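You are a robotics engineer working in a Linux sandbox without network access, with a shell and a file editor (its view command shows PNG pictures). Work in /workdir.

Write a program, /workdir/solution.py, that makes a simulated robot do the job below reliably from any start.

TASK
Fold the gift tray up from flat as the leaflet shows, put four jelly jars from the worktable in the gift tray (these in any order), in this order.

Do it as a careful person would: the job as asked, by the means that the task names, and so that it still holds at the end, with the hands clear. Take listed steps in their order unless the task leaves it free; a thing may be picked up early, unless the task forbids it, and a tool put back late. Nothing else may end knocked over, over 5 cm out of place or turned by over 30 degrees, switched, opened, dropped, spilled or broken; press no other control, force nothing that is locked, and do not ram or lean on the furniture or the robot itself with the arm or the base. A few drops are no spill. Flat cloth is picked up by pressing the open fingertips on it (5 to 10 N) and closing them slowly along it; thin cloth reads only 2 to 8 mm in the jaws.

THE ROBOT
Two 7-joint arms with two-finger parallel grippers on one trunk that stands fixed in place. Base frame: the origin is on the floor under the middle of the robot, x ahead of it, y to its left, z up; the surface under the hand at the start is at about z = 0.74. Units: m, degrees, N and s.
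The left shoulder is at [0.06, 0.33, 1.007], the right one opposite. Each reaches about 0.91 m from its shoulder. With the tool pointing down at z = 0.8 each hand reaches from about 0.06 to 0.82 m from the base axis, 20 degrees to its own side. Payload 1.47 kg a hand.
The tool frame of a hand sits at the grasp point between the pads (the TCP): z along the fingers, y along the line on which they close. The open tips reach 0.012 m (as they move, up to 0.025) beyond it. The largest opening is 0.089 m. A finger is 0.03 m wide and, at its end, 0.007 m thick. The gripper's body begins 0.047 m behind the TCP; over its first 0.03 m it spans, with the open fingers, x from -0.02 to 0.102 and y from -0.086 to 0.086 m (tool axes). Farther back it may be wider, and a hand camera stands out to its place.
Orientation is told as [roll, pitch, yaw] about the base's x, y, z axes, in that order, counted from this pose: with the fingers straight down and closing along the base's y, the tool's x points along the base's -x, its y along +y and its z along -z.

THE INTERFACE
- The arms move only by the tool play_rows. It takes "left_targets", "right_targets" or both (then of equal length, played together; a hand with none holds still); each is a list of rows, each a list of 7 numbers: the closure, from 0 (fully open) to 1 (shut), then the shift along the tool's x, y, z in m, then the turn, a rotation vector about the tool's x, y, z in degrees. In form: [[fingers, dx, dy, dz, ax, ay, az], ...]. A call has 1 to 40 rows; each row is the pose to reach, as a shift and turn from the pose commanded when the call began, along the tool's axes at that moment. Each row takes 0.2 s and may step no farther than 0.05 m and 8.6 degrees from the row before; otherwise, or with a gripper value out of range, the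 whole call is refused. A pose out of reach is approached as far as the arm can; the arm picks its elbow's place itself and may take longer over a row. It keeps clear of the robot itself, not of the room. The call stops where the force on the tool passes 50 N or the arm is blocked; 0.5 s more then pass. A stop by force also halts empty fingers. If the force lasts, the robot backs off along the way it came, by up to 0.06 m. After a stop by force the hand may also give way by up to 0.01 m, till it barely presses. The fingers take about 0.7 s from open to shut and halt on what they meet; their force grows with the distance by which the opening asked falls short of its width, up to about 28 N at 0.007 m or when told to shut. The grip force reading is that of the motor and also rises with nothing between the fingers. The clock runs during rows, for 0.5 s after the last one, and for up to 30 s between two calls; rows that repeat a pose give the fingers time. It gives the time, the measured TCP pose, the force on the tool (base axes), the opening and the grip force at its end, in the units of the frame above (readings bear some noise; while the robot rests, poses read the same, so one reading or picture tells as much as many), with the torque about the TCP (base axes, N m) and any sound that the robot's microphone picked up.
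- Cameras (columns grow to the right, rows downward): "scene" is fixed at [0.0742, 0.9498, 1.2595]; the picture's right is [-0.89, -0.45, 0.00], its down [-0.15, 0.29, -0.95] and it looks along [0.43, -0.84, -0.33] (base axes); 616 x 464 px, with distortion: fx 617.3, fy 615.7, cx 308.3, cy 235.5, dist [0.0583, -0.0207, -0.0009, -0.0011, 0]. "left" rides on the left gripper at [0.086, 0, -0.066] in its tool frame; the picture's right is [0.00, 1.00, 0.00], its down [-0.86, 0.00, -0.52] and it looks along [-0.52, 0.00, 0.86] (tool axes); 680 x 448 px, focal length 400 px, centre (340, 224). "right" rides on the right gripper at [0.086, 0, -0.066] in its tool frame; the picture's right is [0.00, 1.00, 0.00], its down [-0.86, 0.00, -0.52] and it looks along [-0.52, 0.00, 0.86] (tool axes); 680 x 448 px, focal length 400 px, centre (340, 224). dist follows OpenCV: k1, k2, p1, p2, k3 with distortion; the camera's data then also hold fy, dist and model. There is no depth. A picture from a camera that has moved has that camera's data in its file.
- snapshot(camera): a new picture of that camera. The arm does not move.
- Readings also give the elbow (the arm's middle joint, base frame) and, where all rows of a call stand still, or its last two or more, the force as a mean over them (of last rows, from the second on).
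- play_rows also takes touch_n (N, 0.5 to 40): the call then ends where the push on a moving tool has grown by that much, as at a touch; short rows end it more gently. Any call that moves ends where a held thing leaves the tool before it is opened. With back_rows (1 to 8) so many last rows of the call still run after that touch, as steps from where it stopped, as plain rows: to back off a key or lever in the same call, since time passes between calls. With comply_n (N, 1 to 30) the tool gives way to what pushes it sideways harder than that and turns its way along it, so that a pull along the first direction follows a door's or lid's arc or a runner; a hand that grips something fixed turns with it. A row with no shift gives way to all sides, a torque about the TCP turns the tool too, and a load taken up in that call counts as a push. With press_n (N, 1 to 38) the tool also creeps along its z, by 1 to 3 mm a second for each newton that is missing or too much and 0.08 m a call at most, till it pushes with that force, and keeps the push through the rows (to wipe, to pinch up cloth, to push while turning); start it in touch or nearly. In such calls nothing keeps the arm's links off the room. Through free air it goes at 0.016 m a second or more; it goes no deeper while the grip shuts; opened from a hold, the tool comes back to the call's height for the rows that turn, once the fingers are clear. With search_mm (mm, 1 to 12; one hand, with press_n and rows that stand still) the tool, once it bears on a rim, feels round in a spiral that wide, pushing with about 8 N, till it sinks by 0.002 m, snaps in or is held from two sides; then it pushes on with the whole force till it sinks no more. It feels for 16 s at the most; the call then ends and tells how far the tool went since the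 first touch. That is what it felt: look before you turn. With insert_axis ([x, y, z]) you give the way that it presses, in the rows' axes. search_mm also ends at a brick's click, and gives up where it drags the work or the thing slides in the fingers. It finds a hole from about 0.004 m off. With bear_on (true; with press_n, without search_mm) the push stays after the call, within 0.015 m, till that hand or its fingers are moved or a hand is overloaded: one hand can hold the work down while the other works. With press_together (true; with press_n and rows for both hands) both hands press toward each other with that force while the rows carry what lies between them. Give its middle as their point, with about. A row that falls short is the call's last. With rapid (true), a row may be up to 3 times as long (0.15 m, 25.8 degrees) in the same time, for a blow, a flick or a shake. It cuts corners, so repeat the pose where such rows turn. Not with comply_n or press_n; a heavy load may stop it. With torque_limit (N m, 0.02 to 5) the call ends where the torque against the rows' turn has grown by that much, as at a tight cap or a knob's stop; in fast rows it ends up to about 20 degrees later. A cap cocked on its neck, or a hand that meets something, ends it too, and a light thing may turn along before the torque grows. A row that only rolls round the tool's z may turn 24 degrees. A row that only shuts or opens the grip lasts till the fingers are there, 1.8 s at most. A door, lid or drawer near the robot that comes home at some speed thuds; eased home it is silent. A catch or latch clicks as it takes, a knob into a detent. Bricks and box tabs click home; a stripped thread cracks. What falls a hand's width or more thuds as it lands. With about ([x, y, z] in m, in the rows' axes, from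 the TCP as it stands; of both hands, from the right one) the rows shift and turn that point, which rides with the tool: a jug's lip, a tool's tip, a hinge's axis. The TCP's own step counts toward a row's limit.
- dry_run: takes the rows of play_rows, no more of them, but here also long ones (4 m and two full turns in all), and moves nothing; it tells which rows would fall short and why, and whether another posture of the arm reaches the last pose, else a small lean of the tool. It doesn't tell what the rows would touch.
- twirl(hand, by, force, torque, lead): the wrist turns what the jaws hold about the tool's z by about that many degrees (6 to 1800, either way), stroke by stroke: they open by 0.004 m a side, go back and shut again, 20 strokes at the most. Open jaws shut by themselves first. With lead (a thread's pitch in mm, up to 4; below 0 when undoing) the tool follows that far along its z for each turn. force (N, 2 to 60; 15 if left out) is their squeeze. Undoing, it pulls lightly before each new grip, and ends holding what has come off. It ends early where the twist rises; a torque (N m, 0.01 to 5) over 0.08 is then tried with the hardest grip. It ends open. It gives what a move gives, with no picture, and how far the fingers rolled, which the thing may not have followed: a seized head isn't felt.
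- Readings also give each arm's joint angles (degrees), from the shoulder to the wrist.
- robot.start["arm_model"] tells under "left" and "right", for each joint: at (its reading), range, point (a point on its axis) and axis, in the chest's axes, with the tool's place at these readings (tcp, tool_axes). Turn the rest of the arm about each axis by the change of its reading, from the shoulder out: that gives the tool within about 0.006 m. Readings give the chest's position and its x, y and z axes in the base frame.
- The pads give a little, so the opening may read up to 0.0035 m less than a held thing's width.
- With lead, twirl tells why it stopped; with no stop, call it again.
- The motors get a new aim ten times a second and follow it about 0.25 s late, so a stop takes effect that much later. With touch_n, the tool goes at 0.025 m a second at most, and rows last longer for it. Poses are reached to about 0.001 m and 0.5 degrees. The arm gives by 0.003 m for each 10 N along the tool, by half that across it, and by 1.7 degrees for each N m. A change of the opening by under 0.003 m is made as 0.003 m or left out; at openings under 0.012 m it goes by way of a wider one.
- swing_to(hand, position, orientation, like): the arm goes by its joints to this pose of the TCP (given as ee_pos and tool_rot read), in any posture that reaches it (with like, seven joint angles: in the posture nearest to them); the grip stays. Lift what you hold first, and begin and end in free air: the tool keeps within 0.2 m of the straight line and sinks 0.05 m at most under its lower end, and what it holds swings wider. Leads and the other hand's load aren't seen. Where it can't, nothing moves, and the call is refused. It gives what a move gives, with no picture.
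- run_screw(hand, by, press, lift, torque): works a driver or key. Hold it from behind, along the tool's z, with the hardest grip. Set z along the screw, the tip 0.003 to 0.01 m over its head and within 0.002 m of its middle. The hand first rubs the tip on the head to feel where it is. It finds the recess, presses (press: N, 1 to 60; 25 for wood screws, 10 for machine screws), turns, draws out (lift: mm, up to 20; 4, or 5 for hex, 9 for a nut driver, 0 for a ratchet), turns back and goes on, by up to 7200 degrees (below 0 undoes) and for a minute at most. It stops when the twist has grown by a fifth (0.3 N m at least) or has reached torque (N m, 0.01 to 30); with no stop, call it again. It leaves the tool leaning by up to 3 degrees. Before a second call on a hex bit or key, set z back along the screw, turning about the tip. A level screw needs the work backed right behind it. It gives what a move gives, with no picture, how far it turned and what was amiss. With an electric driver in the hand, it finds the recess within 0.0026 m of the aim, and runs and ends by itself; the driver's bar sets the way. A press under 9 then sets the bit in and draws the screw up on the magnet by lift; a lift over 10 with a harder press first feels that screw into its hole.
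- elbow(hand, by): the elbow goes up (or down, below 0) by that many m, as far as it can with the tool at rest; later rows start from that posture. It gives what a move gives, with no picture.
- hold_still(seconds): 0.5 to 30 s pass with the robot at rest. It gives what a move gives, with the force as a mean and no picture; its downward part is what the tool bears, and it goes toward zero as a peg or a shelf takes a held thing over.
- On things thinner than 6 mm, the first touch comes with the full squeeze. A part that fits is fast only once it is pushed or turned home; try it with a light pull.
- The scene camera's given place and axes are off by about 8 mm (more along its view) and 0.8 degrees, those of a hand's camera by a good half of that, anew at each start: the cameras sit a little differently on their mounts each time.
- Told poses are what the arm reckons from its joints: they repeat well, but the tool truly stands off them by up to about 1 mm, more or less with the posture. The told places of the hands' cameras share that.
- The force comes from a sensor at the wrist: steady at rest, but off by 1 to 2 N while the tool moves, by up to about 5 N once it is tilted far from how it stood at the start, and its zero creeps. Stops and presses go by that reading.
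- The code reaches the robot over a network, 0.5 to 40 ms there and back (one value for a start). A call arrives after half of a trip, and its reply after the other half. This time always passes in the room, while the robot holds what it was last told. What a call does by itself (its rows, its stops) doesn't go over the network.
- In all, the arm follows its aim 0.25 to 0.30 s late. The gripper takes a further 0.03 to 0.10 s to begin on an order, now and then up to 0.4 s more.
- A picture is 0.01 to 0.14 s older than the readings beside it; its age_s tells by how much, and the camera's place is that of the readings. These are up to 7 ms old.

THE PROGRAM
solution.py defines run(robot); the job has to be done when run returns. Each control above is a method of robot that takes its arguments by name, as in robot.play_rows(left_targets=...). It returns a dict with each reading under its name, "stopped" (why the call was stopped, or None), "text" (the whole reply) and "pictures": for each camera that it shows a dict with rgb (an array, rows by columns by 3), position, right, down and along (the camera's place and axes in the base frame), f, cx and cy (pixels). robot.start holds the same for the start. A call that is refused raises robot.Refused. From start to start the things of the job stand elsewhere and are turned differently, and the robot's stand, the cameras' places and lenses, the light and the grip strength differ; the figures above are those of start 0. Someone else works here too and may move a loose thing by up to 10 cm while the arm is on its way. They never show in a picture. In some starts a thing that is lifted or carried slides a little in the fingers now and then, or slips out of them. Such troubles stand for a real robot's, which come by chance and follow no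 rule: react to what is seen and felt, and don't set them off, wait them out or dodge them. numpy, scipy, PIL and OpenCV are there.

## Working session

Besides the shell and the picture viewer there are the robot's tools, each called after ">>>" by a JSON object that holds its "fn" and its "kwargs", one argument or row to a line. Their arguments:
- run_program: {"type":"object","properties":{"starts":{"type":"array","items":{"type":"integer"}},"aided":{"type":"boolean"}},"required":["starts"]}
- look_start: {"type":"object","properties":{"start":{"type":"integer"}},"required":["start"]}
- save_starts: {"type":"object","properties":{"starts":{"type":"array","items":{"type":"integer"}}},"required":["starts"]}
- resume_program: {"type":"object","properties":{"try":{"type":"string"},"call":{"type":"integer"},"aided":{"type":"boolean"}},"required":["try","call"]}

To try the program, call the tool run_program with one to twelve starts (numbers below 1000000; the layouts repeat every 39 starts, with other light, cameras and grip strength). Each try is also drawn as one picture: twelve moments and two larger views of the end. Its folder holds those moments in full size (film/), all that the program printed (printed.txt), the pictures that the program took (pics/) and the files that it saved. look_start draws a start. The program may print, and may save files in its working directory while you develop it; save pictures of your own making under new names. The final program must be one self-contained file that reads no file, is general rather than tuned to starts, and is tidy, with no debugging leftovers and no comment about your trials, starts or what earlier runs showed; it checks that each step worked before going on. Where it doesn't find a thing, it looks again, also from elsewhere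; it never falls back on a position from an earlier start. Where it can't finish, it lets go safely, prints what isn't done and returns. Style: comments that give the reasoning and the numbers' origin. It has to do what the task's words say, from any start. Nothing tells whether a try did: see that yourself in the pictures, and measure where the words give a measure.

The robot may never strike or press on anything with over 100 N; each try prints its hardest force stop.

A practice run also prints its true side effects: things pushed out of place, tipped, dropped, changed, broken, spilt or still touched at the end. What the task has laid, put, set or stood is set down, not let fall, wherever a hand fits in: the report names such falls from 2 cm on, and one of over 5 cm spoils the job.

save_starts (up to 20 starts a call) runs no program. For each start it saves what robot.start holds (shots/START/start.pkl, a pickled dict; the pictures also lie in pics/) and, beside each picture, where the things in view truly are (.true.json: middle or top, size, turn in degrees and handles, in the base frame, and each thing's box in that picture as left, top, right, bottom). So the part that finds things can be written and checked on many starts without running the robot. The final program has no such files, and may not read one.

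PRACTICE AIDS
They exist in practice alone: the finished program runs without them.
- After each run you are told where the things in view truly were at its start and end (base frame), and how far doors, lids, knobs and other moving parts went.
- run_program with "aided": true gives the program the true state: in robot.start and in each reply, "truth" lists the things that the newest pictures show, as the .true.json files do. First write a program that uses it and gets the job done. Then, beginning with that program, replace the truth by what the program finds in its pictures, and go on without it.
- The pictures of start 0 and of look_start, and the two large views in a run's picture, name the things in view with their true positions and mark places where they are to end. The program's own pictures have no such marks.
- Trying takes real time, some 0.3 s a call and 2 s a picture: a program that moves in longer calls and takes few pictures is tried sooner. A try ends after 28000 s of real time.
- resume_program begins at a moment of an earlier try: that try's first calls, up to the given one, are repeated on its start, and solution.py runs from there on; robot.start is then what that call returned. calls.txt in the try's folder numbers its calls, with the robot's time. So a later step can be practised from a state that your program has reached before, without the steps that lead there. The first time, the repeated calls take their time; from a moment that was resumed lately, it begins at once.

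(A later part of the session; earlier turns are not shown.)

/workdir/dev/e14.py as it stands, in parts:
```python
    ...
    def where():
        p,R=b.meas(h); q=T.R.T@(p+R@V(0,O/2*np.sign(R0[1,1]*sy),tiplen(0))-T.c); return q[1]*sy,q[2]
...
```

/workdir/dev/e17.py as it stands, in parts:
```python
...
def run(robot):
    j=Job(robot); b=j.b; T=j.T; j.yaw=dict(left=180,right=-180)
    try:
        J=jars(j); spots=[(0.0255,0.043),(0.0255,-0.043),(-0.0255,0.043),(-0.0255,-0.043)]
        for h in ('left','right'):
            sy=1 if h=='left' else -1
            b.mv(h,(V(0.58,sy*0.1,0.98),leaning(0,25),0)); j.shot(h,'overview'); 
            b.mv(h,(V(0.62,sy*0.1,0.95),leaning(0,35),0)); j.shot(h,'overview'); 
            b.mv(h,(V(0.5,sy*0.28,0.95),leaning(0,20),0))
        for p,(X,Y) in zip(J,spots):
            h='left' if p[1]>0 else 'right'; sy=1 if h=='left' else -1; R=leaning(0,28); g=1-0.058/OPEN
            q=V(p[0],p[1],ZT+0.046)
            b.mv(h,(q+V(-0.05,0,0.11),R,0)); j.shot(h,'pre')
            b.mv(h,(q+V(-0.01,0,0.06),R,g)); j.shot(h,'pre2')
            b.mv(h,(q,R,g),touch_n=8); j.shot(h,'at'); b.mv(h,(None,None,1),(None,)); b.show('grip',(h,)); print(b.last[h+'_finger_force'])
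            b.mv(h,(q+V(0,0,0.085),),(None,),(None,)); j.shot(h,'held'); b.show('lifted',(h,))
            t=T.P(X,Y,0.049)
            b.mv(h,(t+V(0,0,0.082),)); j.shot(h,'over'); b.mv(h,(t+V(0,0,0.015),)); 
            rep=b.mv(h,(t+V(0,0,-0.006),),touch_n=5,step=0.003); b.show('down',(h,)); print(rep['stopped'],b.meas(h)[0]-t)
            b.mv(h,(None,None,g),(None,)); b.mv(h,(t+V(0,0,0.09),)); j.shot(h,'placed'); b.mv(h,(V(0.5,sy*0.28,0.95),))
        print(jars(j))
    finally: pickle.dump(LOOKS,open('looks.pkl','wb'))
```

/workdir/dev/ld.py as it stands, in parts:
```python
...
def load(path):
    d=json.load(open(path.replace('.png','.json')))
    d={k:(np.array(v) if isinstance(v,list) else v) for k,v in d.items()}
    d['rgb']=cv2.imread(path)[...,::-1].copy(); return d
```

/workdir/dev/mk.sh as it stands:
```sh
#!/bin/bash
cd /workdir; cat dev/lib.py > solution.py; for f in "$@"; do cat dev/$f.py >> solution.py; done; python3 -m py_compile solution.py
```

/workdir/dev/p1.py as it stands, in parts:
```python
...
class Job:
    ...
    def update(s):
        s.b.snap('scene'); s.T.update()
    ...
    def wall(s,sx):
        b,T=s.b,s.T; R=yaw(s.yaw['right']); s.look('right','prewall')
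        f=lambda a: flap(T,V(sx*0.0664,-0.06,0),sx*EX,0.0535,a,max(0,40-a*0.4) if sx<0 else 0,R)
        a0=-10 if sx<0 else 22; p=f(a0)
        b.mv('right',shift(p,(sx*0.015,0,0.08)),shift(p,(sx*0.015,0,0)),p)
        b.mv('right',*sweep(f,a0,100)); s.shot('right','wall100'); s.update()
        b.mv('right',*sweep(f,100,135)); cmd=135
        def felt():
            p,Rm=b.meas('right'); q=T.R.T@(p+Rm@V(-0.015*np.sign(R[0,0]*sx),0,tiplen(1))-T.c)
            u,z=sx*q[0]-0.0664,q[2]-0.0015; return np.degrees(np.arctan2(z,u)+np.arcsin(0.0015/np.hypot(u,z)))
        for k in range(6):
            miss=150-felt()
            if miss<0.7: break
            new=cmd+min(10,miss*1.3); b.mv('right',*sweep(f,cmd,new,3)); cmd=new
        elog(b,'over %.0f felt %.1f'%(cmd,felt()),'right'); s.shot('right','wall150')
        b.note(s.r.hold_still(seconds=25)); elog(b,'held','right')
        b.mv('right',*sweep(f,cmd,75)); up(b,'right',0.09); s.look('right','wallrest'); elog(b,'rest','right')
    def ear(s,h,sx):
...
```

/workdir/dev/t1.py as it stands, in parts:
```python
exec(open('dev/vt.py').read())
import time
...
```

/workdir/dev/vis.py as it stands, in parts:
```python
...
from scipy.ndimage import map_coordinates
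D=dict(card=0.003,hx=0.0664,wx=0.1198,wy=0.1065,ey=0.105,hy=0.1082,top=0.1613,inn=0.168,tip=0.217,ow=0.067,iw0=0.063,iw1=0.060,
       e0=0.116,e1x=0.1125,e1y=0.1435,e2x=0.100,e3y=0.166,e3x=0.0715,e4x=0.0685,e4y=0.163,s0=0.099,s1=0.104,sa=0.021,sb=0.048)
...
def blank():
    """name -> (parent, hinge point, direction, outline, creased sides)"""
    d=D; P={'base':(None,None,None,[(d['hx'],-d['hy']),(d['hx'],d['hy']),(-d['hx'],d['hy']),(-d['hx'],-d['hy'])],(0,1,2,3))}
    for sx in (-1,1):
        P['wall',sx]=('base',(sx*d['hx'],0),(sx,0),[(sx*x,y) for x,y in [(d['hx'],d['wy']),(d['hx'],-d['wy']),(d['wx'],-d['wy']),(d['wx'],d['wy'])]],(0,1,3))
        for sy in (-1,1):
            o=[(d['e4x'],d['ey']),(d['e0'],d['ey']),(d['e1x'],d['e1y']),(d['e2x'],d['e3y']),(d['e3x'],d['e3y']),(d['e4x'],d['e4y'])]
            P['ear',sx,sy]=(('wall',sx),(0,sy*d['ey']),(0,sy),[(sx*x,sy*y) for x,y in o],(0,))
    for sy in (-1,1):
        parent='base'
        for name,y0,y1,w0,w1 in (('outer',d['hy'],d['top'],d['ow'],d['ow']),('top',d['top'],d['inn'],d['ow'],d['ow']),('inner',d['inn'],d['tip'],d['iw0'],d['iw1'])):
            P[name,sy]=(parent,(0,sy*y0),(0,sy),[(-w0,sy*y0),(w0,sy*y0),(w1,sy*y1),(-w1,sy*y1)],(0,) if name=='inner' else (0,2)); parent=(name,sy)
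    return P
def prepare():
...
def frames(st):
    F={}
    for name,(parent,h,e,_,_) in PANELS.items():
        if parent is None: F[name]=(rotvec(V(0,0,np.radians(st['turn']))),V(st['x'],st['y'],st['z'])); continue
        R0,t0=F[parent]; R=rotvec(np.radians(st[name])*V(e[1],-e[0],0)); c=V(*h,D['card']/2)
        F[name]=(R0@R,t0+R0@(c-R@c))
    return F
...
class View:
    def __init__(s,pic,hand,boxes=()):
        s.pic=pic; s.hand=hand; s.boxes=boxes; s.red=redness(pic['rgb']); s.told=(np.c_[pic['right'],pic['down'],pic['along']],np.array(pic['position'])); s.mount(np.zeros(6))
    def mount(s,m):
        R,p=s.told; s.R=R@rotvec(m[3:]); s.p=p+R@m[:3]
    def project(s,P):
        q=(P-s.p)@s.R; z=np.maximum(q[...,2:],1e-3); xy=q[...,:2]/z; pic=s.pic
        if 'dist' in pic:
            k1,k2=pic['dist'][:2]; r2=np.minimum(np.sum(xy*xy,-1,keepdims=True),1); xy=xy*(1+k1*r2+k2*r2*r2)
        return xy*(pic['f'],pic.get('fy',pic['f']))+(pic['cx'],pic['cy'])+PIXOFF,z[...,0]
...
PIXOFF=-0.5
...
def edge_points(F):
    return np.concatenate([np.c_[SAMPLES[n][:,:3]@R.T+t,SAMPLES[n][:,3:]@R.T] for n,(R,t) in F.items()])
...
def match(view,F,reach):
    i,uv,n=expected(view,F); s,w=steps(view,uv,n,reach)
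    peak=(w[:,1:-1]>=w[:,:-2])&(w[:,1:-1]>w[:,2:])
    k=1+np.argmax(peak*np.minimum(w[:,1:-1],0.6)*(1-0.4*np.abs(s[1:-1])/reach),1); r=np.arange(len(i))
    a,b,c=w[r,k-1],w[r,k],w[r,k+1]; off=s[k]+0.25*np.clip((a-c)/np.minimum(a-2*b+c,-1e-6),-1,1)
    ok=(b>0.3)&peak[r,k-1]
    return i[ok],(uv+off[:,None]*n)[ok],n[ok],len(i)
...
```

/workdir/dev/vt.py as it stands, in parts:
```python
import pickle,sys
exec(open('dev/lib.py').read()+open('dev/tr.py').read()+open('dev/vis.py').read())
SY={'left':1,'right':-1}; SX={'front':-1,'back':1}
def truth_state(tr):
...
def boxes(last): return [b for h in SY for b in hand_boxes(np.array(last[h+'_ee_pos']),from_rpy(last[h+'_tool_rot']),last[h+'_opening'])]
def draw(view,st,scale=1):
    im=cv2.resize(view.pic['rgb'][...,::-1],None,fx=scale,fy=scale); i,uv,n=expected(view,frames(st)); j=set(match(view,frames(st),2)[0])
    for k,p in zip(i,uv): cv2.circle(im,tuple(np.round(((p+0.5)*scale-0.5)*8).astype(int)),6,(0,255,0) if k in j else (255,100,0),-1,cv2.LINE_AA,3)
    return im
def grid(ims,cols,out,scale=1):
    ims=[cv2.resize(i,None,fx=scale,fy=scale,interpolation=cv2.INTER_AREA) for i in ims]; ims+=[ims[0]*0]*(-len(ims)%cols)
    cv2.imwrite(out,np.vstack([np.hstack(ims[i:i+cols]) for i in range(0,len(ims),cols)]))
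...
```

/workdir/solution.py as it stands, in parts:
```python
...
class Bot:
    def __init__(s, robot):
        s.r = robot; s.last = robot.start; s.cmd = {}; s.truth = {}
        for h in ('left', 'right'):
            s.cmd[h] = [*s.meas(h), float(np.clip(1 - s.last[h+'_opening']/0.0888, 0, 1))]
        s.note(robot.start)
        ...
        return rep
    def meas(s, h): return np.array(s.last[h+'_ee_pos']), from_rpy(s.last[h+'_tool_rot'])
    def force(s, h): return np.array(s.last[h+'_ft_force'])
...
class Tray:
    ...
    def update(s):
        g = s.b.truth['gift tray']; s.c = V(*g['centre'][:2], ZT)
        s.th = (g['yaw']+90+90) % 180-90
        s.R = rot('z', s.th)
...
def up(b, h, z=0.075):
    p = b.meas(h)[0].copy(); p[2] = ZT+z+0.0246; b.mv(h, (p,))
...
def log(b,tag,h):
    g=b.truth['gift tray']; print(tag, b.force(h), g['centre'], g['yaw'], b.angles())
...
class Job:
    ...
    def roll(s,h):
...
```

View /workdir/dev/a.png

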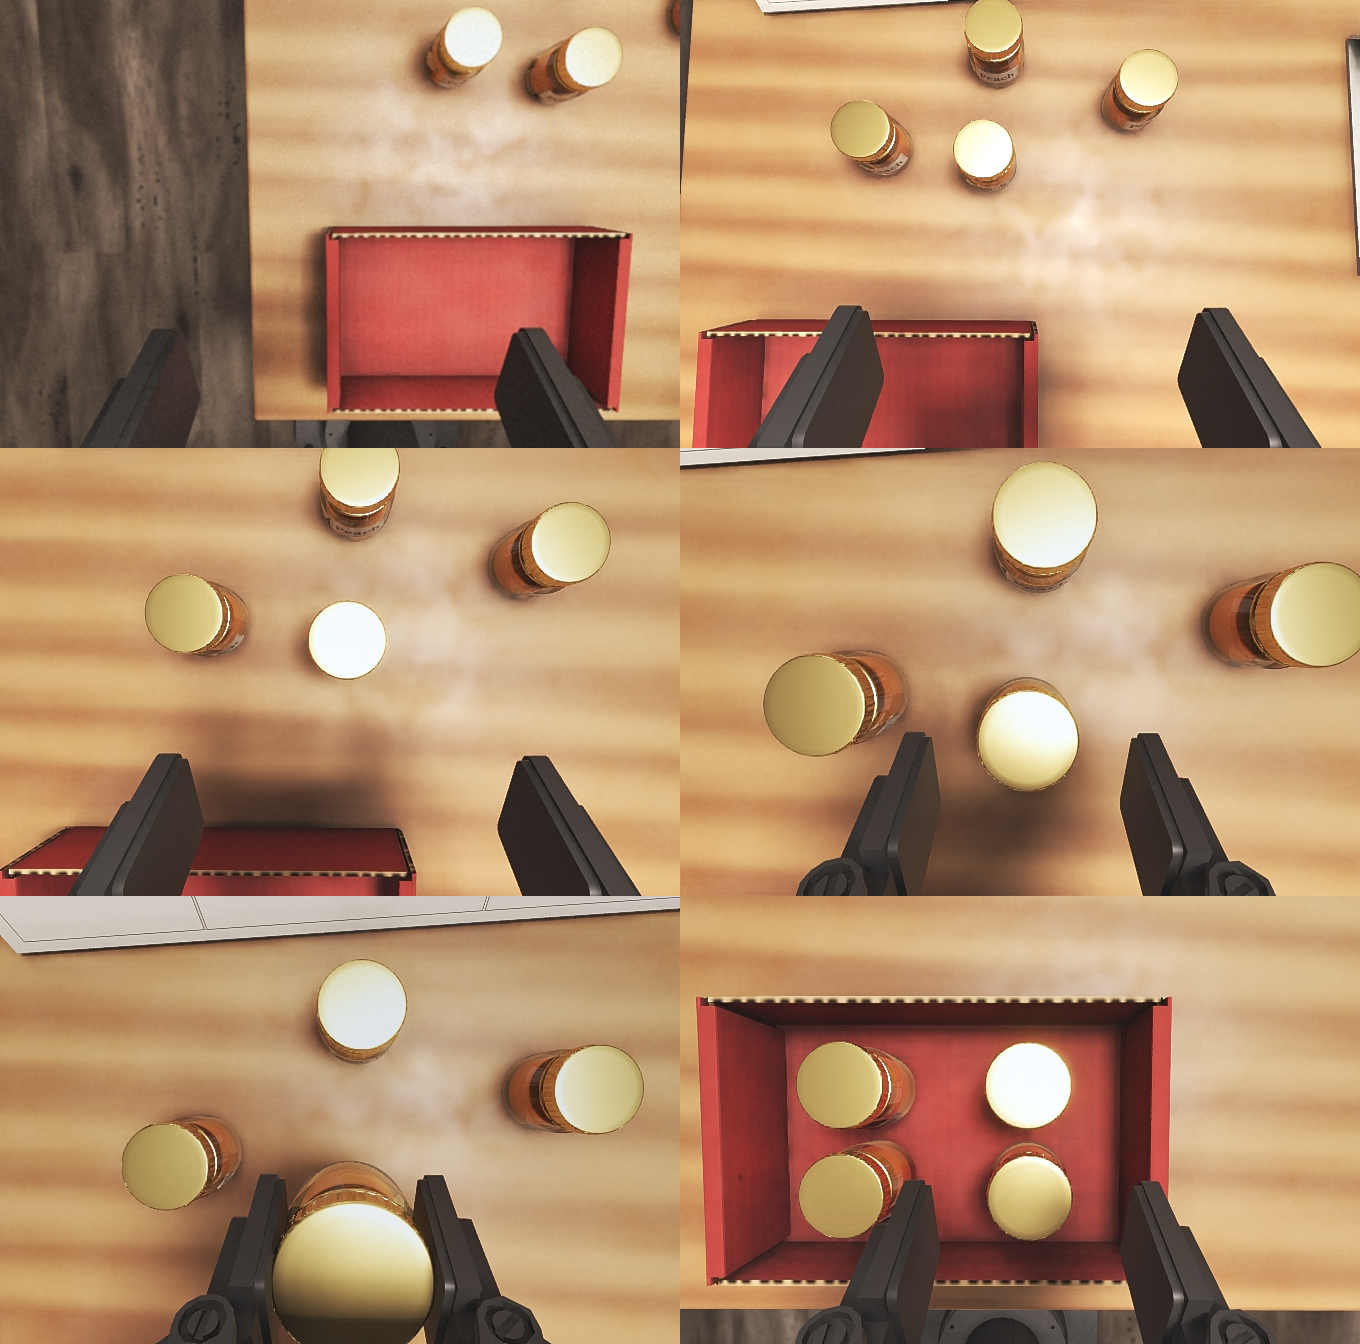

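```bash
cd /workdir && python3 - <<'E'
s=open('dev/vis.py').read()
s=s.replace("('top',d['top'],d['inn'],d['ow'],d['ow'])","('top',d['top'],d['inn'],d['tw'],d['tw'])").replace("ow=0.067,","ow=0.067,tw=0.063,")
open('dev/vis.py','w').write(s)
E
cat > dev/ba.py <<'E'
exec(open('dev/vt.py').read())
import time
L=[]
for r in ('024','026','027'): L+=pickle.load(open(f'runs/{r}_start0/looks.pkl','rb'))
L=[l for l in L if l['tag'] in ('pinned','creased','prewall','wallrest','ear','preear','preend','rolled','clicked','done','raised','overview')]
views=[View(l['pic'],l['cam'],boxes(l['last'])) for l in L]; S=[truth_state(l['truth']) for l in L]
print(len(L),[l['tag']+l['cam'][0] for l in L])
dn=[k for k in D]; d0=np.array([D[k] for k in dn]); N=len(L)
def unpack(v):
    global PIXOFF
    D.update(zip(dn,d0+v[:len(dn)]*0.002)); prepare(); m=v[len(dn):][:12].reshape(2,6)*([0.005]*3+[0.008]*3); out=[]
    for k,(w,s) in enumerate(zip(views,S)):
        w.mount(m[int(w.hand=='right')]); e=v[len(dn)+12+3*k:][:3]; s=dict(s); s['x']+=e[0]*0.0007; s['y']+=e[1]*0.0007; s['turn']+=e[2]*0.4; out.append(s)
    return out,m
v=np.zeros(len(dn)+12+3*N)
for reach in (14,8,4,3,3):
    st,m=unpack(v); M=[match(w,frames(s),reach) for w,s in zip(views,st)]
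    def res(v):
        st,_=unpack(v)
        return np.concatenate([np.sum((w.project(edge_points(frames(s))[i,:3])[0]-uv)*n,1) for w,s,(i,uv,n,_) in zip(views,st,M)])
    soft=max(.6,reach/5)
    def rob(v): r=res(v); return np.r_[np.sign(r)*soft*np.sqrt(np.log1p((r/soft)**2))*0.5,v]
    v=least_squares(rob,v,method='lm',max_nfev=6*len(v)).x; r=res(v)
    print(reach,len(r),sum(x[3] for x in M),np.median(np.abs(r)),np.median(r),(np.abs(r)<1.5).mean())
st,m=unpack(v); print({k:round(float(x),4) for k,x in D.items()}); print(m*1000); print(v[len(dn)+12:].reshape(-1,3).mean(0)*(.7,.7,.4))
grid([draw(views[i],st[i]) for i in (0,5,9,13,15,N-4)],2,'dev/a.png')
E
time python3 dev/ba.py
```

```text
24 ['pinnedr', 'creasedr', 'prewallr', 'wallrestr', 'prewallr', 'wallrestr', 'earr', 'earr', 'preendr', 'raisedr', 'rolledr', 'clickedr', 'preearl', 'earl', 'earl', 'preendl', 'raisedl', 'rolledl', 'clickedl', 'doner', 'overviewl', 'overviewl', 'overviewr', 'overviewr']
14 5021 5851 0.8244617992294044 -0.08990411723895597 0.7482573192591118
8 4799 5678 0.615959454172351 -0.09211084714955005 0.8453844550948114
4 4500 5491 0.5252891380865958 -0.08018513929228738 0.9033333333333333
3 4395 5561 0.4690058519096338 -0.06247997022401809 0.927872582480091
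3 4699 5871 0.4599900489781379 -0.0805949790941888 0.9425409661630134
{'card': 0.0032, 'hx': 0.0661, 'wx': 0.1195, 'wy': 0.1059, 'ey': 0.1049, 'hy': 0.1079, 'top': 0.1614, 'inn': 0.168, 'tip': 0.2188, 'ow': 0.0678, 'tw': 0.0637, 'iw0': 0.0636, 'iw1': 0.0607, 'e0': 0.1176, 'e1x': 0.1144, 'e1y': 0.1436, 'e2x': 0.1016, 'e3y': 0.1669, 'e3x': 0.072, 'e4x': 0.0702, 'e4y': 0.1628, 's0': 0.0994, 's1': 0.1038, 'sa': 0.0215, 'sb': 0.0477}
[[-2.0081 -4.072  -2.5209  3.4254 -1.7061  0.3165]
 [-2.8609  1.668  -2.6595 13.6489 -4.026  -5.2693]]
[0.171  0.2636 0.0877]
real	7m15.167s
user	7m15.274s
sys	0m0.521s
```

View /workdir/dev/a.png

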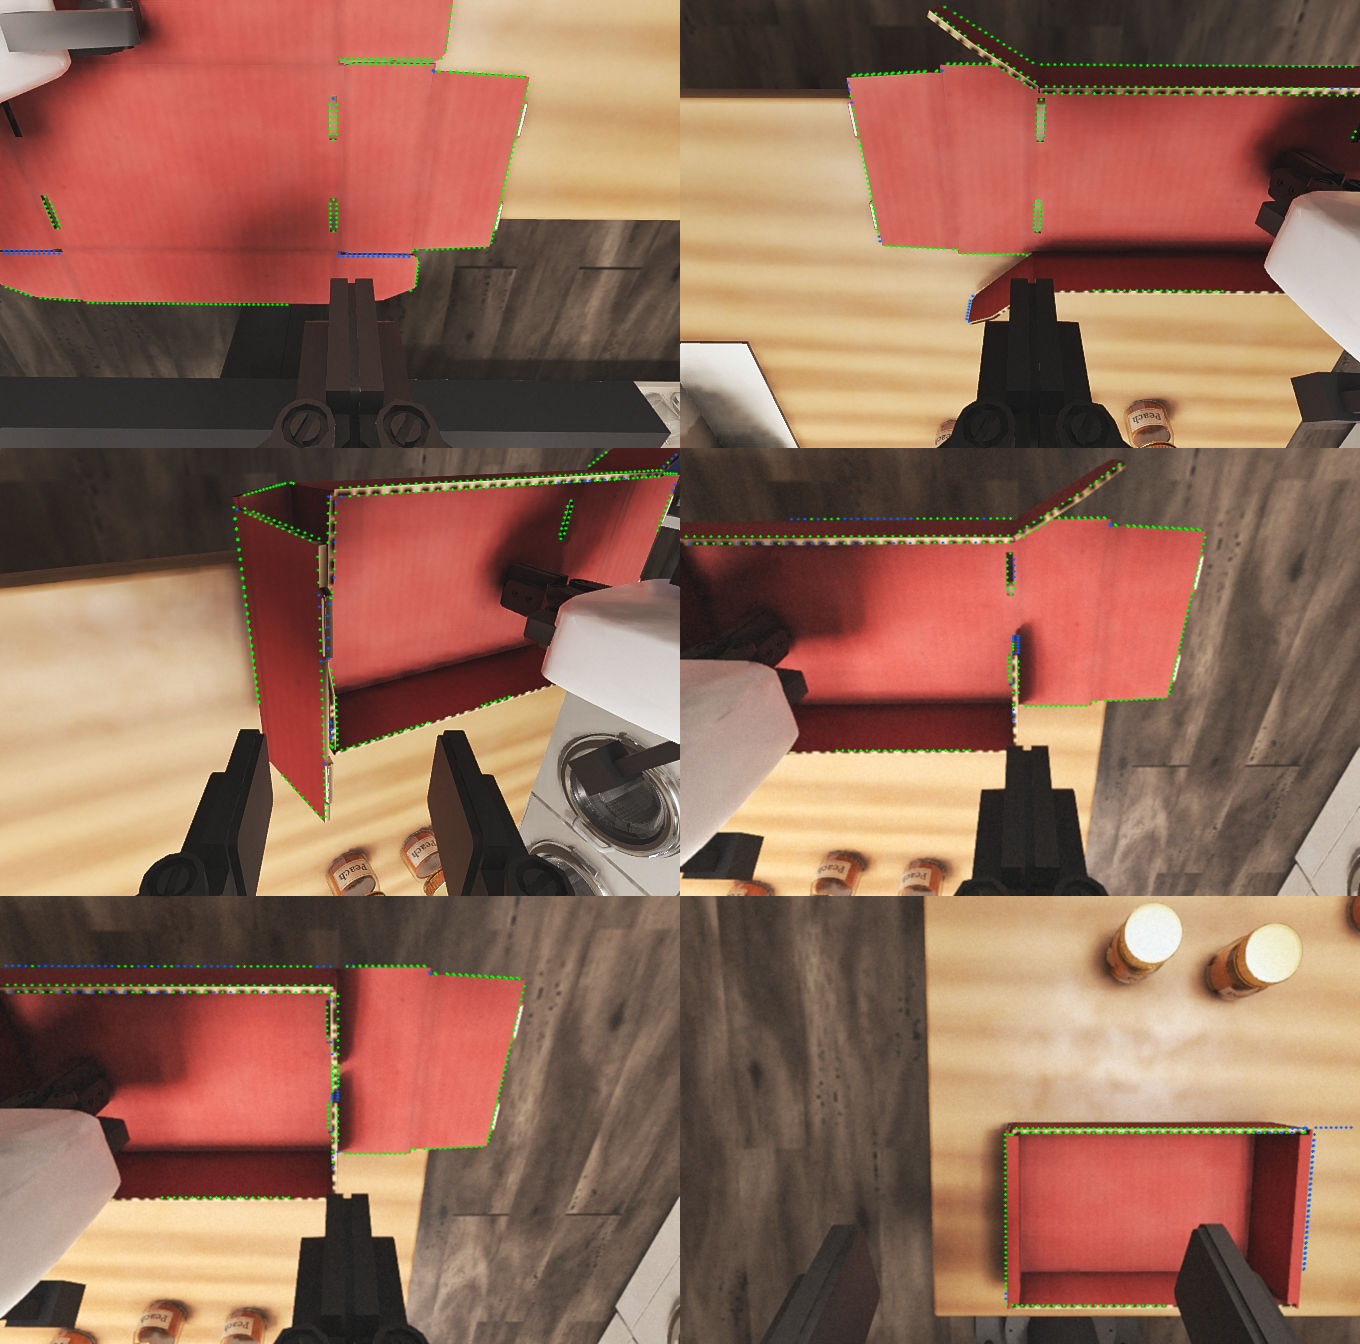

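```bash
cd /workdir
mkdir -p src && cat > src/1_geo.py <<'E'
"""Folds the flat gift tray up and stands the four jelly jars in it.

A flat card can't be pinched off a bare top, so the blank is slid part way over the
table's front edge, where a finger gets under its panels. One hand holds the base down
while the other bends the long walls and the ears well past square (card springs back),
raises each end wall, rolls it over the ears and presses its tabs home. Then the tray is
slid back and the jars are set in. Every step is checked in the hand cameras' pictures.

Units are m, degrees and N. The tray's frame has its origin on the table under the middle
of the base, X across the tray (away from the robot), Y along it (to the left) and Z up.
"""
from collections import namedtuple

import cv2
import numpy as np
from scipy.ndimage import map_coordinates
from scipy.optimize import least_squares
from scipy.spatial.transform import Rotation

TABLE = 0.74                        # height of the table top, from the robot's description
SIDE = {'left': 1, 'right': -1}     # sign of y on each hand's side
OTHER = {'left': 'right', 'right': 'left'}
FRONT, BACK = -1, 1                 # sign of X at each long wall
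EX, EY, EZ = np.eye(3)


class Unfinished(Exception):
    """A step can't be completed; the message says which."""


# ------------------------------------------------------------------------- geometry

def vec(*values):
    return np.array(values, float)


def cos_sin(degrees):
    return np.cos(np.radians(degrees)), np.sin(np.radians(degrees))


def rotation(rotvec):
    """The matrix of a rotation vector in radians."""
    return cv2.Rodrigues(np.asarray(rotvec, float))[0]


def about(axis, degrees):
    return rotation(np.radians(degrees) * axis)


def upright(yaw):
    """Tool axes with the fingers straight down; at yaw 0 the camera is on the robot's side."""
    return about(EZ, yaw) @ np.diag([-1.0, 1.0, -1.0])


# ---------------------------------------------------------------------- the gripper

OPEN = 0.0888           # largest opening
HALF_FINGER = 0.015     # half a finger's width, along the tool's x

Pose = namedtuple('Pose', 'place axes opening', defaults=(None, None, None))


def shifted(pose, shift):
    return pose._replace(place=pose.place + shift)


def tip_length(opening):
    """How far the tips reach beyond the TCP: 0.012 open, 0.025 shut, on links of 0.055."""
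    return np.sqrt(0.055 ** 2 - (opening / 2 - 0.0085) ** 2) - 0.0298


def hand_boxes(place, axes, opening):
    """Boxes round a hand's fingers, links and body: what it hides in a picture."""
    half, tip = opening / 2, tip_length(opening)
    corners = [((-0.045, -0.06, -0.3), (0.045, 0.06, -0.047))]
    for side in (-1, 1):
        inner = side * (half - 0.002)
        corners.append(((-0.017, inner, -0.02), (0.017, side * (half + 0.014), tip + 0.002)))
        corners.append(((-0.018, inner, -0.06), (0.018, side * (half + 0.04), tip - 0.04)))
    return [(axes, place, np.minimum(a, b), np.maximum(a, b)) for a, b in corners]


# ------------------------------------------------------------------------- the blank
# Sizes of the flat blank, measured in the hand cameras' pictures to about 0.5 mm.

CARD = 0.003                        # thickness
WALL_HINGE, WALL_EDGE = 0.0664, 0.1197                  # |X| of a long wall
EAR_HINGE = 0.105                                       # |Y| where an ear begins
END_HINGE, TOP_HINGE, INNER_HINGE, END_EDGE = 0.108, 0.1614, 0.168, 0.2185   # |Y| of an end
END_HALF_WIDTH = 0.0607                                 # |X| of the inner wall's free edge
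SLOT_X, SLOT_Y = (0.0215, 0.0477), (0.0994, 0.1038)     # the four slots for the tabs
END_PANELS = ('outer', 'top', 'inner')


class Panel:
    """A flat piece of the blank, hinged on its parent and reaching out along `outward`."""

    def __init__(self, parent, hinge, outward, outline, creases, slots=()):
        self.parent, self.hinge = parent, vec(*hinge, CARD / 2)
        self.axis = vec(outward[1], -outward[0], 0)
        start = np.array(outline, float)
        end = np.roll(start, -1, 0)
        self.outline = np.c_[start, np.full(len(start), CARD / 2)]
        # The panel as a solid: the planes round it. Faces and creases are red, cuts are not.
        normals = (end - start)[:, ::-1] * (1, -1) / np.linalg.norm(end - start, axis=1)[:, None]
        normals *= np.sign(np.sum(normals * (start - start.mean(0)), 1))[:, None]
        self.normals = np.r_[[EZ, -EZ], np.c_[normals, np.zeros(len(start))]]
        self.offsets = np.r_[CARD, 0, np.sum(normals * start, 1)]
        self.red = np.array([1, 1] + [k in creases for k in range(len(start))])
        # Points every 4 mm along its edges, each with the edge's direction.
        edges = [(a, b, z) for a, b in zip(start, end) for z in (0, CARD)]
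        edges += [(a, b, CARD) for slot in slots for a, b in zip(slot, np.roll(slot, -1, 0))]
        samples = []
        for a, b, z in edges:
            length = np.linalg.norm(b - a)
            for t in np.linspace(0, 1, 2 + max(1, int(length / 0.004)))[1:-1]:
                samples.append([*(a + (b - a) * t), z, *(b - a) / length, 0])
        self.samples = np.array(samples)


def blank_panels():
    """The blank's panels by name, parents first. A name holds the signs of its X and Y."""
    square = np.array([(1, -1), (1, 1), (-1, 1), (-1, -1)])
    slot = np.array([(SLOT_X[i], SLOT_Y[j]) for i, j in ((0, 0), (1, 0), (1, 1), (0, 1))])
    panels = {'base': Panel(None, (0, 0), (0, 0), square * (WALL_HINGE, END_HINGE),
                            (0, 1, 2, 3), [slot * signs for signs in square])}
    wall = np.array([(WALL_HINGE, 0.106), (WALL_HINGE, -0.106),
                     (WALL_EDGE, -0.106), (WALL_EDGE, 0.106)])
    ear = np.array([(0.07, EAR_HINGE), (0.1176, EAR_HINGE), (0.1144, 0.1436),
                    (0.1016, 0.1669), (0.072, 0.1669), (0.07, 0.163)])
    for sx in (FRONT, BACK):
        panels['wall', sx] = Panel('base', (sx * WALL_HINGE, 0), (sx, 0), wall * (sx, 1), (0, 1, 3))
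        for sy in (-1, 1):
            panels['ear', sx, sy] = Panel(('wall', sx), (0, sy * EAR_HINGE), (0, sy),
                                          ear * (sx, sy), (0,))
    for sy in (-1, 1):
        parent = 'base'
        for name, near, far, wide, narrow, creases in (
                ('outer', END_HINGE, TOP_HINGE, 0.0678, 0.0678, (0, 2)),
                ('top', TOP_HINGE, INNER_HINGE, 0.0637, 0.0637, (0, 2)),
                ('inner', INNER_HINGE, END_EDGE, 0.0636, END_HALF_WIDTH, (0,))):
            outline = np.array([(-wide, near), (wide, near), (narrow, far), (-narrow, far)])
            panels[name, sy] = Panel(parent, (0, sy * near), (0, sy), outline * (1, sy), creases)
            parent = (name, sy)
    return panels


PANELS = blank_panels()
HINGES = [name for name in PANELS if name != 'base']


def panel_frames(state):
    """Each panel's axes and origin in the room, for a state of the tray.

    A state holds the tray's 'x', 'y' and 'turn', and every hinge's angle (0 flat, 90 folded).
    """
    frames = {'base': (about(EZ, state['turn']), vec(state['x'], state['y'], TABLE))}
    for name in HINGES:
        panel = PANELS[name]
        axes, origin = frames[panel.parent]
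        fold = about(panel.axis, state[name])
        frames[name] = axes @ fold, origin + axes @ (panel.hinge - fold @ panel.hinge)
    return frames

E
cat > src/2_see.py <<'E'

# --------------------------------------------------------------------------- seeing

class View:
    """A picture with its camera. `boxes` stand for the hands at the time it was taken."""

    def __init__(self, camera, picture, boxes, mount):
        self.camera, self.boxes = camera, boxes
        self.logs = np.log(cv2.GaussianBlur(picture['rgb'].astype('f4'), (0, 0), 0.6) + 6)
        # log(R B / G^2) hardly changes with shade or colour cast: about 0 or less on wood,
        # floor and robot, 0.6 or more on the red card.
        self.red = np.clip((self.logs @ np.float32([1, -2, 1]) - 0.05) / 0.55, 0, 1)
        self.focal = vec(picture['f'], picture.get('fy', picture['f']))
        self.centre = vec(picture['cx'], picture['cy']) - 0.5       # counted from pixel middles
        self.bulge = picture.get('dist', (0, 0))[:2]
        self.told = (np.c_[picture['right'], picture['down'], picture['along']],
                     np.array(picture['position']))
        self.set_mount(mount)

    def set_mount(self, mount):
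        """Corrects the told camera by a shift and a rotation vector in its own axes."""
        axes, place = self.told
        self.axes, self.place = axes @ rotation(mount[3:]), place + axes @ mount[:3]

    def project(self, points):
        """The pixels and depths of points in the room."""
        local = (points - self.place) @ self.axes
        depth = np.maximum(local[..., 2:], 1e-3)
        slope = local[..., :2] / depth
        r2 = np.minimum(np.sum(slope ** 2, -1, keepdims=True), 1)
        slope = slope * (1 + self.bulge[0] * r2 + self.bulge[1] * r2 ** 2)
        return slope * self.focal + self.centre, depth[..., 0]

    def rays(self, pixels):
        return np.c_[(pixels - self.centre) / self.focal, np.ones(len(pixels))] @ self.axes.T

    def inside(self, pixels, margin=3):
        far = vec(*self.red.shape[::-1]) - 1 - margin
        return np.all((pixels > margin) & (pixels < far), -1)

    def hand_depth(self, rays):
        """The depth at which each ray meets a hand, else infinity."""
        planes = np.r_[np.eye(3), -np.eye(3)]
        return np.min([enter(axes.T @ (self.place - origin), rays @ axes, planes, np.r_[high, -low])[0]
                       for axes, origin, low, high in self.boxes], 0)

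    def from_above(self, xs, ys, z):
        """The log colours on the level plane at z, indexed [x, y], and where it is in sight."""
        points = np.stack(np.broadcast_arrays(xs[:, None], ys[None, :], z), -1)
        pixels = self.project(points)[0].astype('f4')
        free = cv2.remap(self.free_of_hands().astype('u1'), pixels / COARSE, None, cv2.INTER_NEAREST)
        return cv2.remap(self.logs, pixels, None, cv2.INTER_LINEAR), self.inside(pixels) & (free > 0)

    def free_of_hands(self):
        """Which of every COARSE-th pixel no hand hides."""
        rows, columns = np.mgrid[:self.red.shape[0]:COARSE, :self.red.shape[1]:COARSE]
        rays = self.rays(np.c_[columns.ravel(), rows.ravel()])
        return np.isinf(self.hand_depth(rays)).reshape(rows.shape)


COARSE = 4      # pixels per cell where only outlines matter


def enter(origin, rays, normals, offsets):
    """Where rays enter a convex solid (infinity if they miss), and through which plane."""
    closing = rays @ normals.T
    closing[np.abs(closing) < 1e-12] = 1e-12
    depth = (offsets - normals @ origin) / closing
    entries = np.where(closing < 0, depth, -np.inf)
    entry, leave = entries.max(1), np.where(closing > 0, depth, np.inf).min(1)
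    return np.where((entry > 0) & (entry < leave), entry, np.inf), entries.argmax(1)


def render(view, frames, pixels):
    """What the model shows at these pixels (1 red, 0 not red, -1 a hand), and its depth."""
    rays = view.rays(pixels)
    nearest = view.hand_depth(rays)
    shown = np.where(np.isinf(nearest), 0, -1)
    for name, (axes, origin) in frames.items():
        panel = PANELS[name]
        eye, local = axes.T @ (view.place - origin), rays @ axes
        depth, plane = enter(eye, local, panel.normals, panel.offsets)
        hit = depth < nearest
        red = panel.red[plane[hit]]
        if name == 'base':
            x, y, _ = np.abs(eye + local[hit] * depth[hit, None]).T
            red = red * ~((x > SLOT_X[0]) & (x < SLOT_X[1]) & (y > SLOT_Y[0]) & (y < SLOT_Y[1]))
        nearest[hit], shown[hit] = depth[hit], red
    return shown, nearest


def edge_samples(frames):
    """The points along all the panels' edges, and the edges' directions, in the room."""
    parts = [(PANELS[name].samples, axes, origin) for name, (axes, origin) in frames.items()]
    return (np.concatenate([s[:, :3] @ axes.T + origin for s, axes, origin in parts]),
            np.concatenate([s[:, 3:] @ axes.T for s, axes, _ in parts]))


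Matches = namedtuple('Matches', 'index pixels normals strength')


def match_edges(view, frames, reach):
    """Pairs the model's visible borders of red with steps in the picture within `reach` pixels."""
    points, along = edge_samples(frames)
    pixels, depth = view.project(points)
    run = view.project(points + 0.001 * along)[0] - pixels
    length = np.linalg.norm(run, axis=1)
    end_on = length < 0.3 * view.focal[0] * 0.001 / depth
    index = np.flatnonzero(view.inside(pixels) & (depth > 0.03) & ~end_on)
    pixels, normals = pixels[index], run[index, ::-1] * (1, -1) / length[index, None]
    one, depth_one = render(view, frames, pixels + 1.2 * normals)
    two, depth_two = render(view, frames, pixels - 1.2 * normals)
    border = (one + two == 1) & (np.minimum(depth_one, depth_two) > depth[index] - 0.004)
    index, pixels, normals = index[border], pixels[border], (normals * (one - two)[:, None])[border]

    # Redness across each border, every half pixel; the step is taken over 2 pixels a side.
    across = np.arange(-reach - 2, reach + 2.1, 0.5)
    probes = pixels[:, None] + across[:, None] * normals[:, None]
    red = map_coordinates(view.red, [probes[..., 1], probes[..., 0]], order=1, mode='nearest')
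    across = across[4:-4]
    step = sum(red[:, 4 + k:][:, :len(across)] - red[:, 4 - k:][:, :len(across)]
               for k in (1, 2, 3, 4)) / 4
    peak = (step[:, 1:-1] >= step[:, :-2]) & (step[:, 1:-1] > step[:, 2:])
    worth = peak * np.clip(step[:, 1:-1], 0, 0.6) * (1 - 0.4 * np.abs(across[1:-1]) / reach)
    rows, best = np.arange(len(index)), 1 + worth.argmax(1)
    before, top, after = (step[rows, best + k] for k in (-1, 0, 1))
    fine = np.clip((before - after) / np.minimum(before - 2 * top + after, -1e-6), -1, 1) / 4
    return Matches(index, pixels + (across[best] + fine)[:, None] * normals, normals,
                   top * peak[rows, best - 1])


CLEAR_STEP = 0.3    # half of what a border of the red card gives


def agreement(view, state):
    """The share of the model's visible borders that the picture confirms, and their number."""
    found = match_edges(view, panel_frames(state), 2).strength > CLEAR_STEP
    return found.sum() / max(len(found), 1), found.sum()


def fit_edges(views, state, free, mounts=None, reaches=(12, 6, 3)):
    """Fits the state to the pictures' edges. `free` gives each unknown with its uncertainty.

    With `mounts` (camera: correction) the cameras' mounts are fitted as well, in place.
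    """
    state, cameras = dict(state), list(mounts or ())
    start = np.r_[[state[key] for key in free], [m for camera in cameras for m in mounts[camera]]]
    # A hand camera sits off its told place by about 5 mm and half a degree.
    spread = np.r_[list(free.values()), ([0.005] * 3 + [0.009] * 3) * len(cameras)]

    def apply(change):
        values = start + change * spread
        state.update(zip(free, values))
        for camera, mount in zip(cameras, values[len(free):].reshape(-1, 6)):
            mounts[camera] = mount
            for view in views:
                if view.camera == camera:
                    view.set_mount(mount)
        return panel_frames(state)

    def misses(change, matches, soft):
        points = edge_samples(apply(change))[0]
        miss = np.concatenate([
            np.sum((view.project(points[m.index])[0] - m.pixels) * m.normals, 1)[m.strength > CLEAR_STEP]
            for view, m in zip(views, matches)])
        return np.r_[np.sign(miss) * soft * np.sqrt(np.log1p((miss / soft) ** 2)), change]

    change = np.zeros(len(start))
    for reach in reaches:
        frames = apply(change)
        matches = [match_edges(view, frames, reach) for view in views]
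        change = least_squares(misses, change, args=(matches, max(0.6, reach / 5)), method='lm',
                               x_scale=1.0, max_nfev=15 * (len(start) + 1)).x
    apply(change)
    return state


def scan_hinge(view, state, hinge, angles):
    """The angle of one hinge at which the picture confirms the most borders."""
    def score(angle):
        strength = match_edges(view, panel_frames({**state, hinge: angle}), 2.5).strength
        return np.sum(np.clip(strength, 0, 0.6) - 0.2)
    return max(angles, key=score)


def search_tray(views, state):
    """Finds the tray anywhere on the table, by laying the model's outline over the red."""
    evidence = [(2 * view.red[::COARSE, ::COARSE] - 1) * view.free_of_hands() for view in views]
    frames = panel_frames({**state, 'x': 0, 'y': 0, 'turn': 0})
    outlines = [PANELS[name].outline @ axes.T + origin for name, (axes, origin) in frames.items()]
    corners, cuts = np.concatenate(outlines), np.cumsum([len(o) for o in outlines])[:-1]

    def cover(pose):
        total, points = 0, corners @ about(EZ, pose[2]).T + (pose[0], pose[1], 0)
        for view, votes in zip(views, evidence):
            pixels, depth = view.project(points)
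            if depth.min() > 0.02:
                mask = np.zeros(votes.shape, 'u1')
                for outline in np.split(np.round(pixels * 16 / COARSE).astype('i4'), cuts):
                    cv2.fillConvexPoly(mask, outline, 1, shift=4)
                total += votes[mask > 0].sum()
        return total

    # The grid spans what the hands can reach; its steps are a third of the tray's width.
    grid = [vec(x, y, turn) for x in np.arange(0.3, 0.8, 0.04) for y in np.arange(-0.32, 0.36, 0.04)
            for turn in range(-80, 90, 20)]
    pose, steps = max(grid, key=cover), np.diag([0.02, 0.02, 8])
    while steps[0, 0] > 0.001:
        better = max([pose, *(pose + steps), *(pose - steps)], key=cover)
        if better is pose:
            steps = steps / 2
        pose = better
    return {**state, 'x': pose[0], 'y': pose[1], 'turn': pose[2]}


def find_table_edge(view):
    """The table's front edge as (x at y = 0, turn), or None: bright wood against dark floor.

    The camera must be over the table, so that the table's front face is out of sight.
    """
    xs, ys = np.arange(0.2, view.place[0] - 0.02, 0.001), np.arange(-0.3, 0.4, 0.004)
    logs, seen = view.from_above(xs, ys, TABLE)
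    green = cv2.blur(logs[..., 1], (1, 5))
    usable = cv2.erode((seen & (logs @ (1, -2, 1) < 0.35)).astype('u1'), np.ones((13, 1)))
    rise = (green[6:] - green[:-6]) * usable[3:-3]
    clear = rise.max(0) > 0.4           # the wood is at least twice as bright as the floor
    near_top = np.clip(rise - 0.8 * rise.max(0), 0, None)[:, clear]
    near_top *= np.abs(np.arange(len(rise))[:, None] - rise.argmax(0)[clear]) < 6
    x, y = xs[3:-3] @ near_top / near_top.sum(0), ys[clear]
    # The line that most columns lie on, among those through two of them 8 cm apart or more.
    lines = [np.polyfit(y[[i, j]], x[[i, j]], 1)
             for i in range(0, len(y), 4) for j in range(i + 20, len(y), 4)]
    votes = [np.abs(np.polyval(line, y) - x) < 0.002 for line in lines if abs(line[0]) < 0.3]
    on_line = max(votes, key=np.sum, default=[])
    if np.sum(on_line) < 30:
        return None
    slope, x0 = np.polyfit(y[on_line], x[on_line], 1)
    return x0, -np.degrees(np.arctan(slope))


JAR_RADIUS, JAR_HEIGHT, LID_RADIUS = 0.0215, 0.056, 0.0197      # measured in pictures


def find_lids(view, height=TABLE + JAR_HEIGHT):
    """The (x, y) of the upright jars: round gold lids of the right size at a jar's height."""
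    cell = 0.001
    xs, ys = np.arange(0.25, 1.05, cell), np.arange(-0.45, 0.5, cell)
    logs, seen = view.from_above(xs, ys, height)
    # A lid mirrors the room, so it may be lighter or darker than the wood, but its hue runs
    # from white to olive (G = R), while wood, jelly and card are all redder.
    light, hue = logs[..., 1], logs[..., 1] - logs[..., 0]

    def ring(radius, angle):
        dx, dy = np.round(vec(*cos_sin(angle)) * radius / cell).astype(int)
        return [np.roll(layer, (-dx, -dy), (0, 1)) for layer in (light, hue, seen)]

    rim, in_sight = np.zeros(light.shape, 'f4'), np.zeros(light.shape, 'f4')
    angles = range(0, 360, 15)
    for angle in angles:
        light_in, hue_in, seen_in = ring(LID_RADIUS - 0.003, angle)
        light_out, hue_out, seen_out = ring(LID_RADIUS + 0.002, angle)
        step = (hue_in - hue_out) / 0.12 + np.abs(light_in - light_out) / 0.6
        rim += np.clip(step, 0, 1) * (seen_in & seen_out)
        in_sight += seen_in & seen_out
    disc = cv2.getStructuringElement(cv2.MORPH_ELLIPSE, (29, 29))
    even = cv2.dilate(hue, disc) - cv2.erode(hue, disc) < 0.2
    score = cv2.blur(rim / np.maximum(in_sight, 0.75 * len(angles)) * even * (hue > -0.25), (3, 3))

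    lids = []
    while score.max() > 0.7:
        i, j = np.unravel_index(score.argmax(), score.shape)
        near = np.hypot(xs[:, None] - xs[i], ys[None, :] - ys[j])
        weight = np.clip(score - 0.9 * score[i, j], 0, None) * (near < 0.005)
        lids.append(vec(xs @ weight.sum(1), ys @ weight.sum(0)) / weight.sum())
        score[near < 0.03] = 0
    return lids

E
cat > src/vt.py <<'E'
import pickle,json,time
exec(open('/workdir/src/1_geo.py').read()+open('/workdir/src/2_see.py').read())
np.set_printoptions(precision=4,suppress=True,linewidth=200)
def from_rpy(r): return Rotation.from_euler('xyz',r,degrees=True).as_matrix()@upright(0)
def boxes(last): return [b for h in SIDE for b in hand_boxes(np.array(last[h+'_ee_pos']),from_rpy(last[h+'_tool_rot']),last[h+'_opening'])]
def truth_state(tr):
    g=tr['gift tray']; st=dict(x=g['centre'][0],y=g['centre'][1],turn=(g['yaw']+180)%180-90,**{k:0.0 for k in HINGES})
    for n,t in tr.items():
        if 'now' not in t: continue
        w=n.split()[2:]; c=about(EZ,-st['turn'])@(vec(*t['pivot'])-vec(st['x'],st['y'],0)); sx,sy=int(np.sign(c[0])),int(np.sign(c[1]))
        st[('ear',sx,sy) if w[-1]=='ear' else ('top',sy) if w[-1]=='top' else (w[1],sy) if len(w)==3 else ('wall',sx)]=t['now']
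    return st
def draw(view,rgb,st):
    im=rgb[...,::-1].copy(); F=panel_frames(st); m=match_edges(view,F,2); uv=view.project(edge_samples(F)[0][m.index])[0]
    for s,p in zip(m.strength,uv): cv2.circle(im,tuple(np.round(p*8).astype(int)),8,(0,255,0) if s>CLEAR_STEP else (255,100,0),-1,cv2.LINE_AA,3)
    return im
def grid(ims,cols,out,scale=1):
    ims=[cv2.resize(i,(int(680*scale),int(448*scale)),interpolation=cv2.INTER_AREA) for i in ims]; ims+=[ims[0]*0]*(-len(ims)%cols)
    cv2.imwrite(out,np.vstack([np.hstack(ims[i:i+cols]) for i in range(0,len(ims),cols)]))
def things(s,c):
    t=json.load(open(f'/workdir/shots/{s}/pics/000_{c}.true.json')); return t['things'] if isinstance(t,dict) else t
E
cat > src/t_start.py <<'E'
exec(open('/workdir/src/vt.py').read())
from multiprocessing import Pool
def one(s):
    S=pickle.load(open(f'/workdir/shots/{s}/start.pkl','rb')); t0=time.time()
    views=[View(c,S['pictures'][c],boxes(S),np.zeros(6)) for c in ('scene','left','right')]
    tr=truth_state({x['name']:x for x in things(s,'scene')}); st=search_tray(views,dict(x=0,y=0,turn=0,**{k:0 for k in HINGES}))
    e=np.array([st[k]-tr[k] for k in ('x','y','turn')])*(1000,1000,1); out='%d %.1fs err %s'%(s,time.time()-t0,np.round(e))
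    J=np.array([x['centre'][:2] for c in ('scene','left','right') for x in things(s,c) if x['name']=='jelly jar'])
    for v in views[1:]:
        out+=' | '+' '.join('%.0f'%(1000*np.linalg.norm(J-p,axis=1).min()) for p in find_lids(v))
    return out
cv2.setNumThreads(1)
print('\n'.join(Pool(4).map(one,range(39))))
E
nproc; time python3 src/t_start.py
```

```text
2multiprocessing.pool.RemoteTraceback: 
"""
Traceback (most recent call last):
  File "/workdir/src/t_start.py", line 6, in one
    tr=truth_state({x['name']:x for x in things(s,'scene')}); st=search_tray(views,dict(x=0,y=0,turn=0,**{k:0 for k in HINGES}))
  File "<string>", line 7, in truth_state
TypeError: keywords must be strings
"""

The above exception was the direct cause of the following exception:

Traceback (most recent call last):
  File "/workdir/src/t_start.py", line 13, in <module>
    print('\n'.join(Pool(4).map(one,range(39))))
                    ~~~~~~~~~~~^^^^^^^^^^^^^^^
TypeError: keywords must be strings

real	0m0.649s
user	0m0.648s
sys	0m0.249s
```

```bash
cd /workdir && sed -i "s/st=dict(x=g\['centre'\]\[0\],y=g\['centre'\]\[1\],turn=(g\['yaw'\]+180)%180-90,\*\*{k:0.0 for k in HINGES})/st=dict({k:0.0 for k in HINGES},x=g['centre'][0],y=g['centre'][1],turn=(g['yaw']+180)%180-90)/" src/vt.py && sed -i "s/dict(x=0,y=0,turn=0,\*\*{k:0 for k in HINGES})/{k:0 for k in HINGES}/; s/Pool(4)/Pool(2)/" src/t_start.py && export OMP_NUM_THREADS=1 OPENBLAS_NUM_THREADS=1 && time python3 src/t_start.py
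```

```text
0 0.4s err [8. 2. 0.] |  | 7 7
1 0.4s err [ 2. -4.  0.] | 60 | 
2 0.4s err [5. 2. 0.] | 5 | 
3 0.4s err [ 7. -1. -1.] | 59 | 8 43
4 0.5s err [-2.  2.  0.] | 31 | 5 4
5 0.4s err [2. 2. 0.] |  | 40
6 0.4s err [-1. -1. -1.] | 50 37 | 
7 0.4s err [ 0.  4. -1.] | 42 | 
8 0.4s err [-3.  0. -0.] | 5 49 | 20
9 0.5s err [ 6.  2. -0.] |  | 8
10 0.5s err [-2. -2.  1.] | 5 | 
11 0.5s err [ 3. -1.  0.] | 1 1 | 
12 0.5s err [ 4. -4.  0.] |  | 13
13 0.5s err [-4.  1.  0.] | 369 | 9 369 69
14 0.5s err [ 5.  2. -0.] | 350 | 6
15 0.5s err [-1. -2.  0.] |  | 11
16 0.5s err [-0.  2. -0.] | 3 3 | 11
17 0.5s err [-1. -2.  1.] |  | 11
18 0.5s err [-1. -5. -1.] |  | 6
19 0.5s err [ 3.  3. -1.] |  | 48 39
20 0.5s err [3. 1. 0.] |  | 6
21 0.5s err [ 0. -0.  0.] |  | 
22 0.6s err [ 6. -3. -0.] |  | 11 65 102
23 0.5s err [-3.  3. -0.] |  | 
24 0.5s err [-3.  3.  1.] | 15 76 | 344
25 0.5s err [ 0. -3.  0.] | 275 | 43
26 0.5s err [ 2. 11.  0.] | 125 | 14
27 0.6s err [ 2. -3. -0.] |  | 
28 0.5s err [-3.  1.  0.] | 209 | 
29 0.6s err [-1. -0.  1.] | 5 | 17
30 0.5s err [-6. -6.  0.] |  | 
31 0.5s err [3. 0. 1.] | 2 | 
32 0.5s err [-1. -0.  0.] |  | 
33 0.5s err [ 6.  2. -0.] |  | 
34 0.5s err [-2. -4. -1.] | 9 | 
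35 0.5s err [ 2. -0.  0.] | 206 | 216
36 0.5s err [ 1.  2. -1.] | 4 3 | 
37 0.5s err [-2.  4.  1.] | 135 | 46
38 0.5s err [1. 1. 2.] | 4 62 | 
real	0m21.036s
user	0m38.507s
sys	0m1.831s
```

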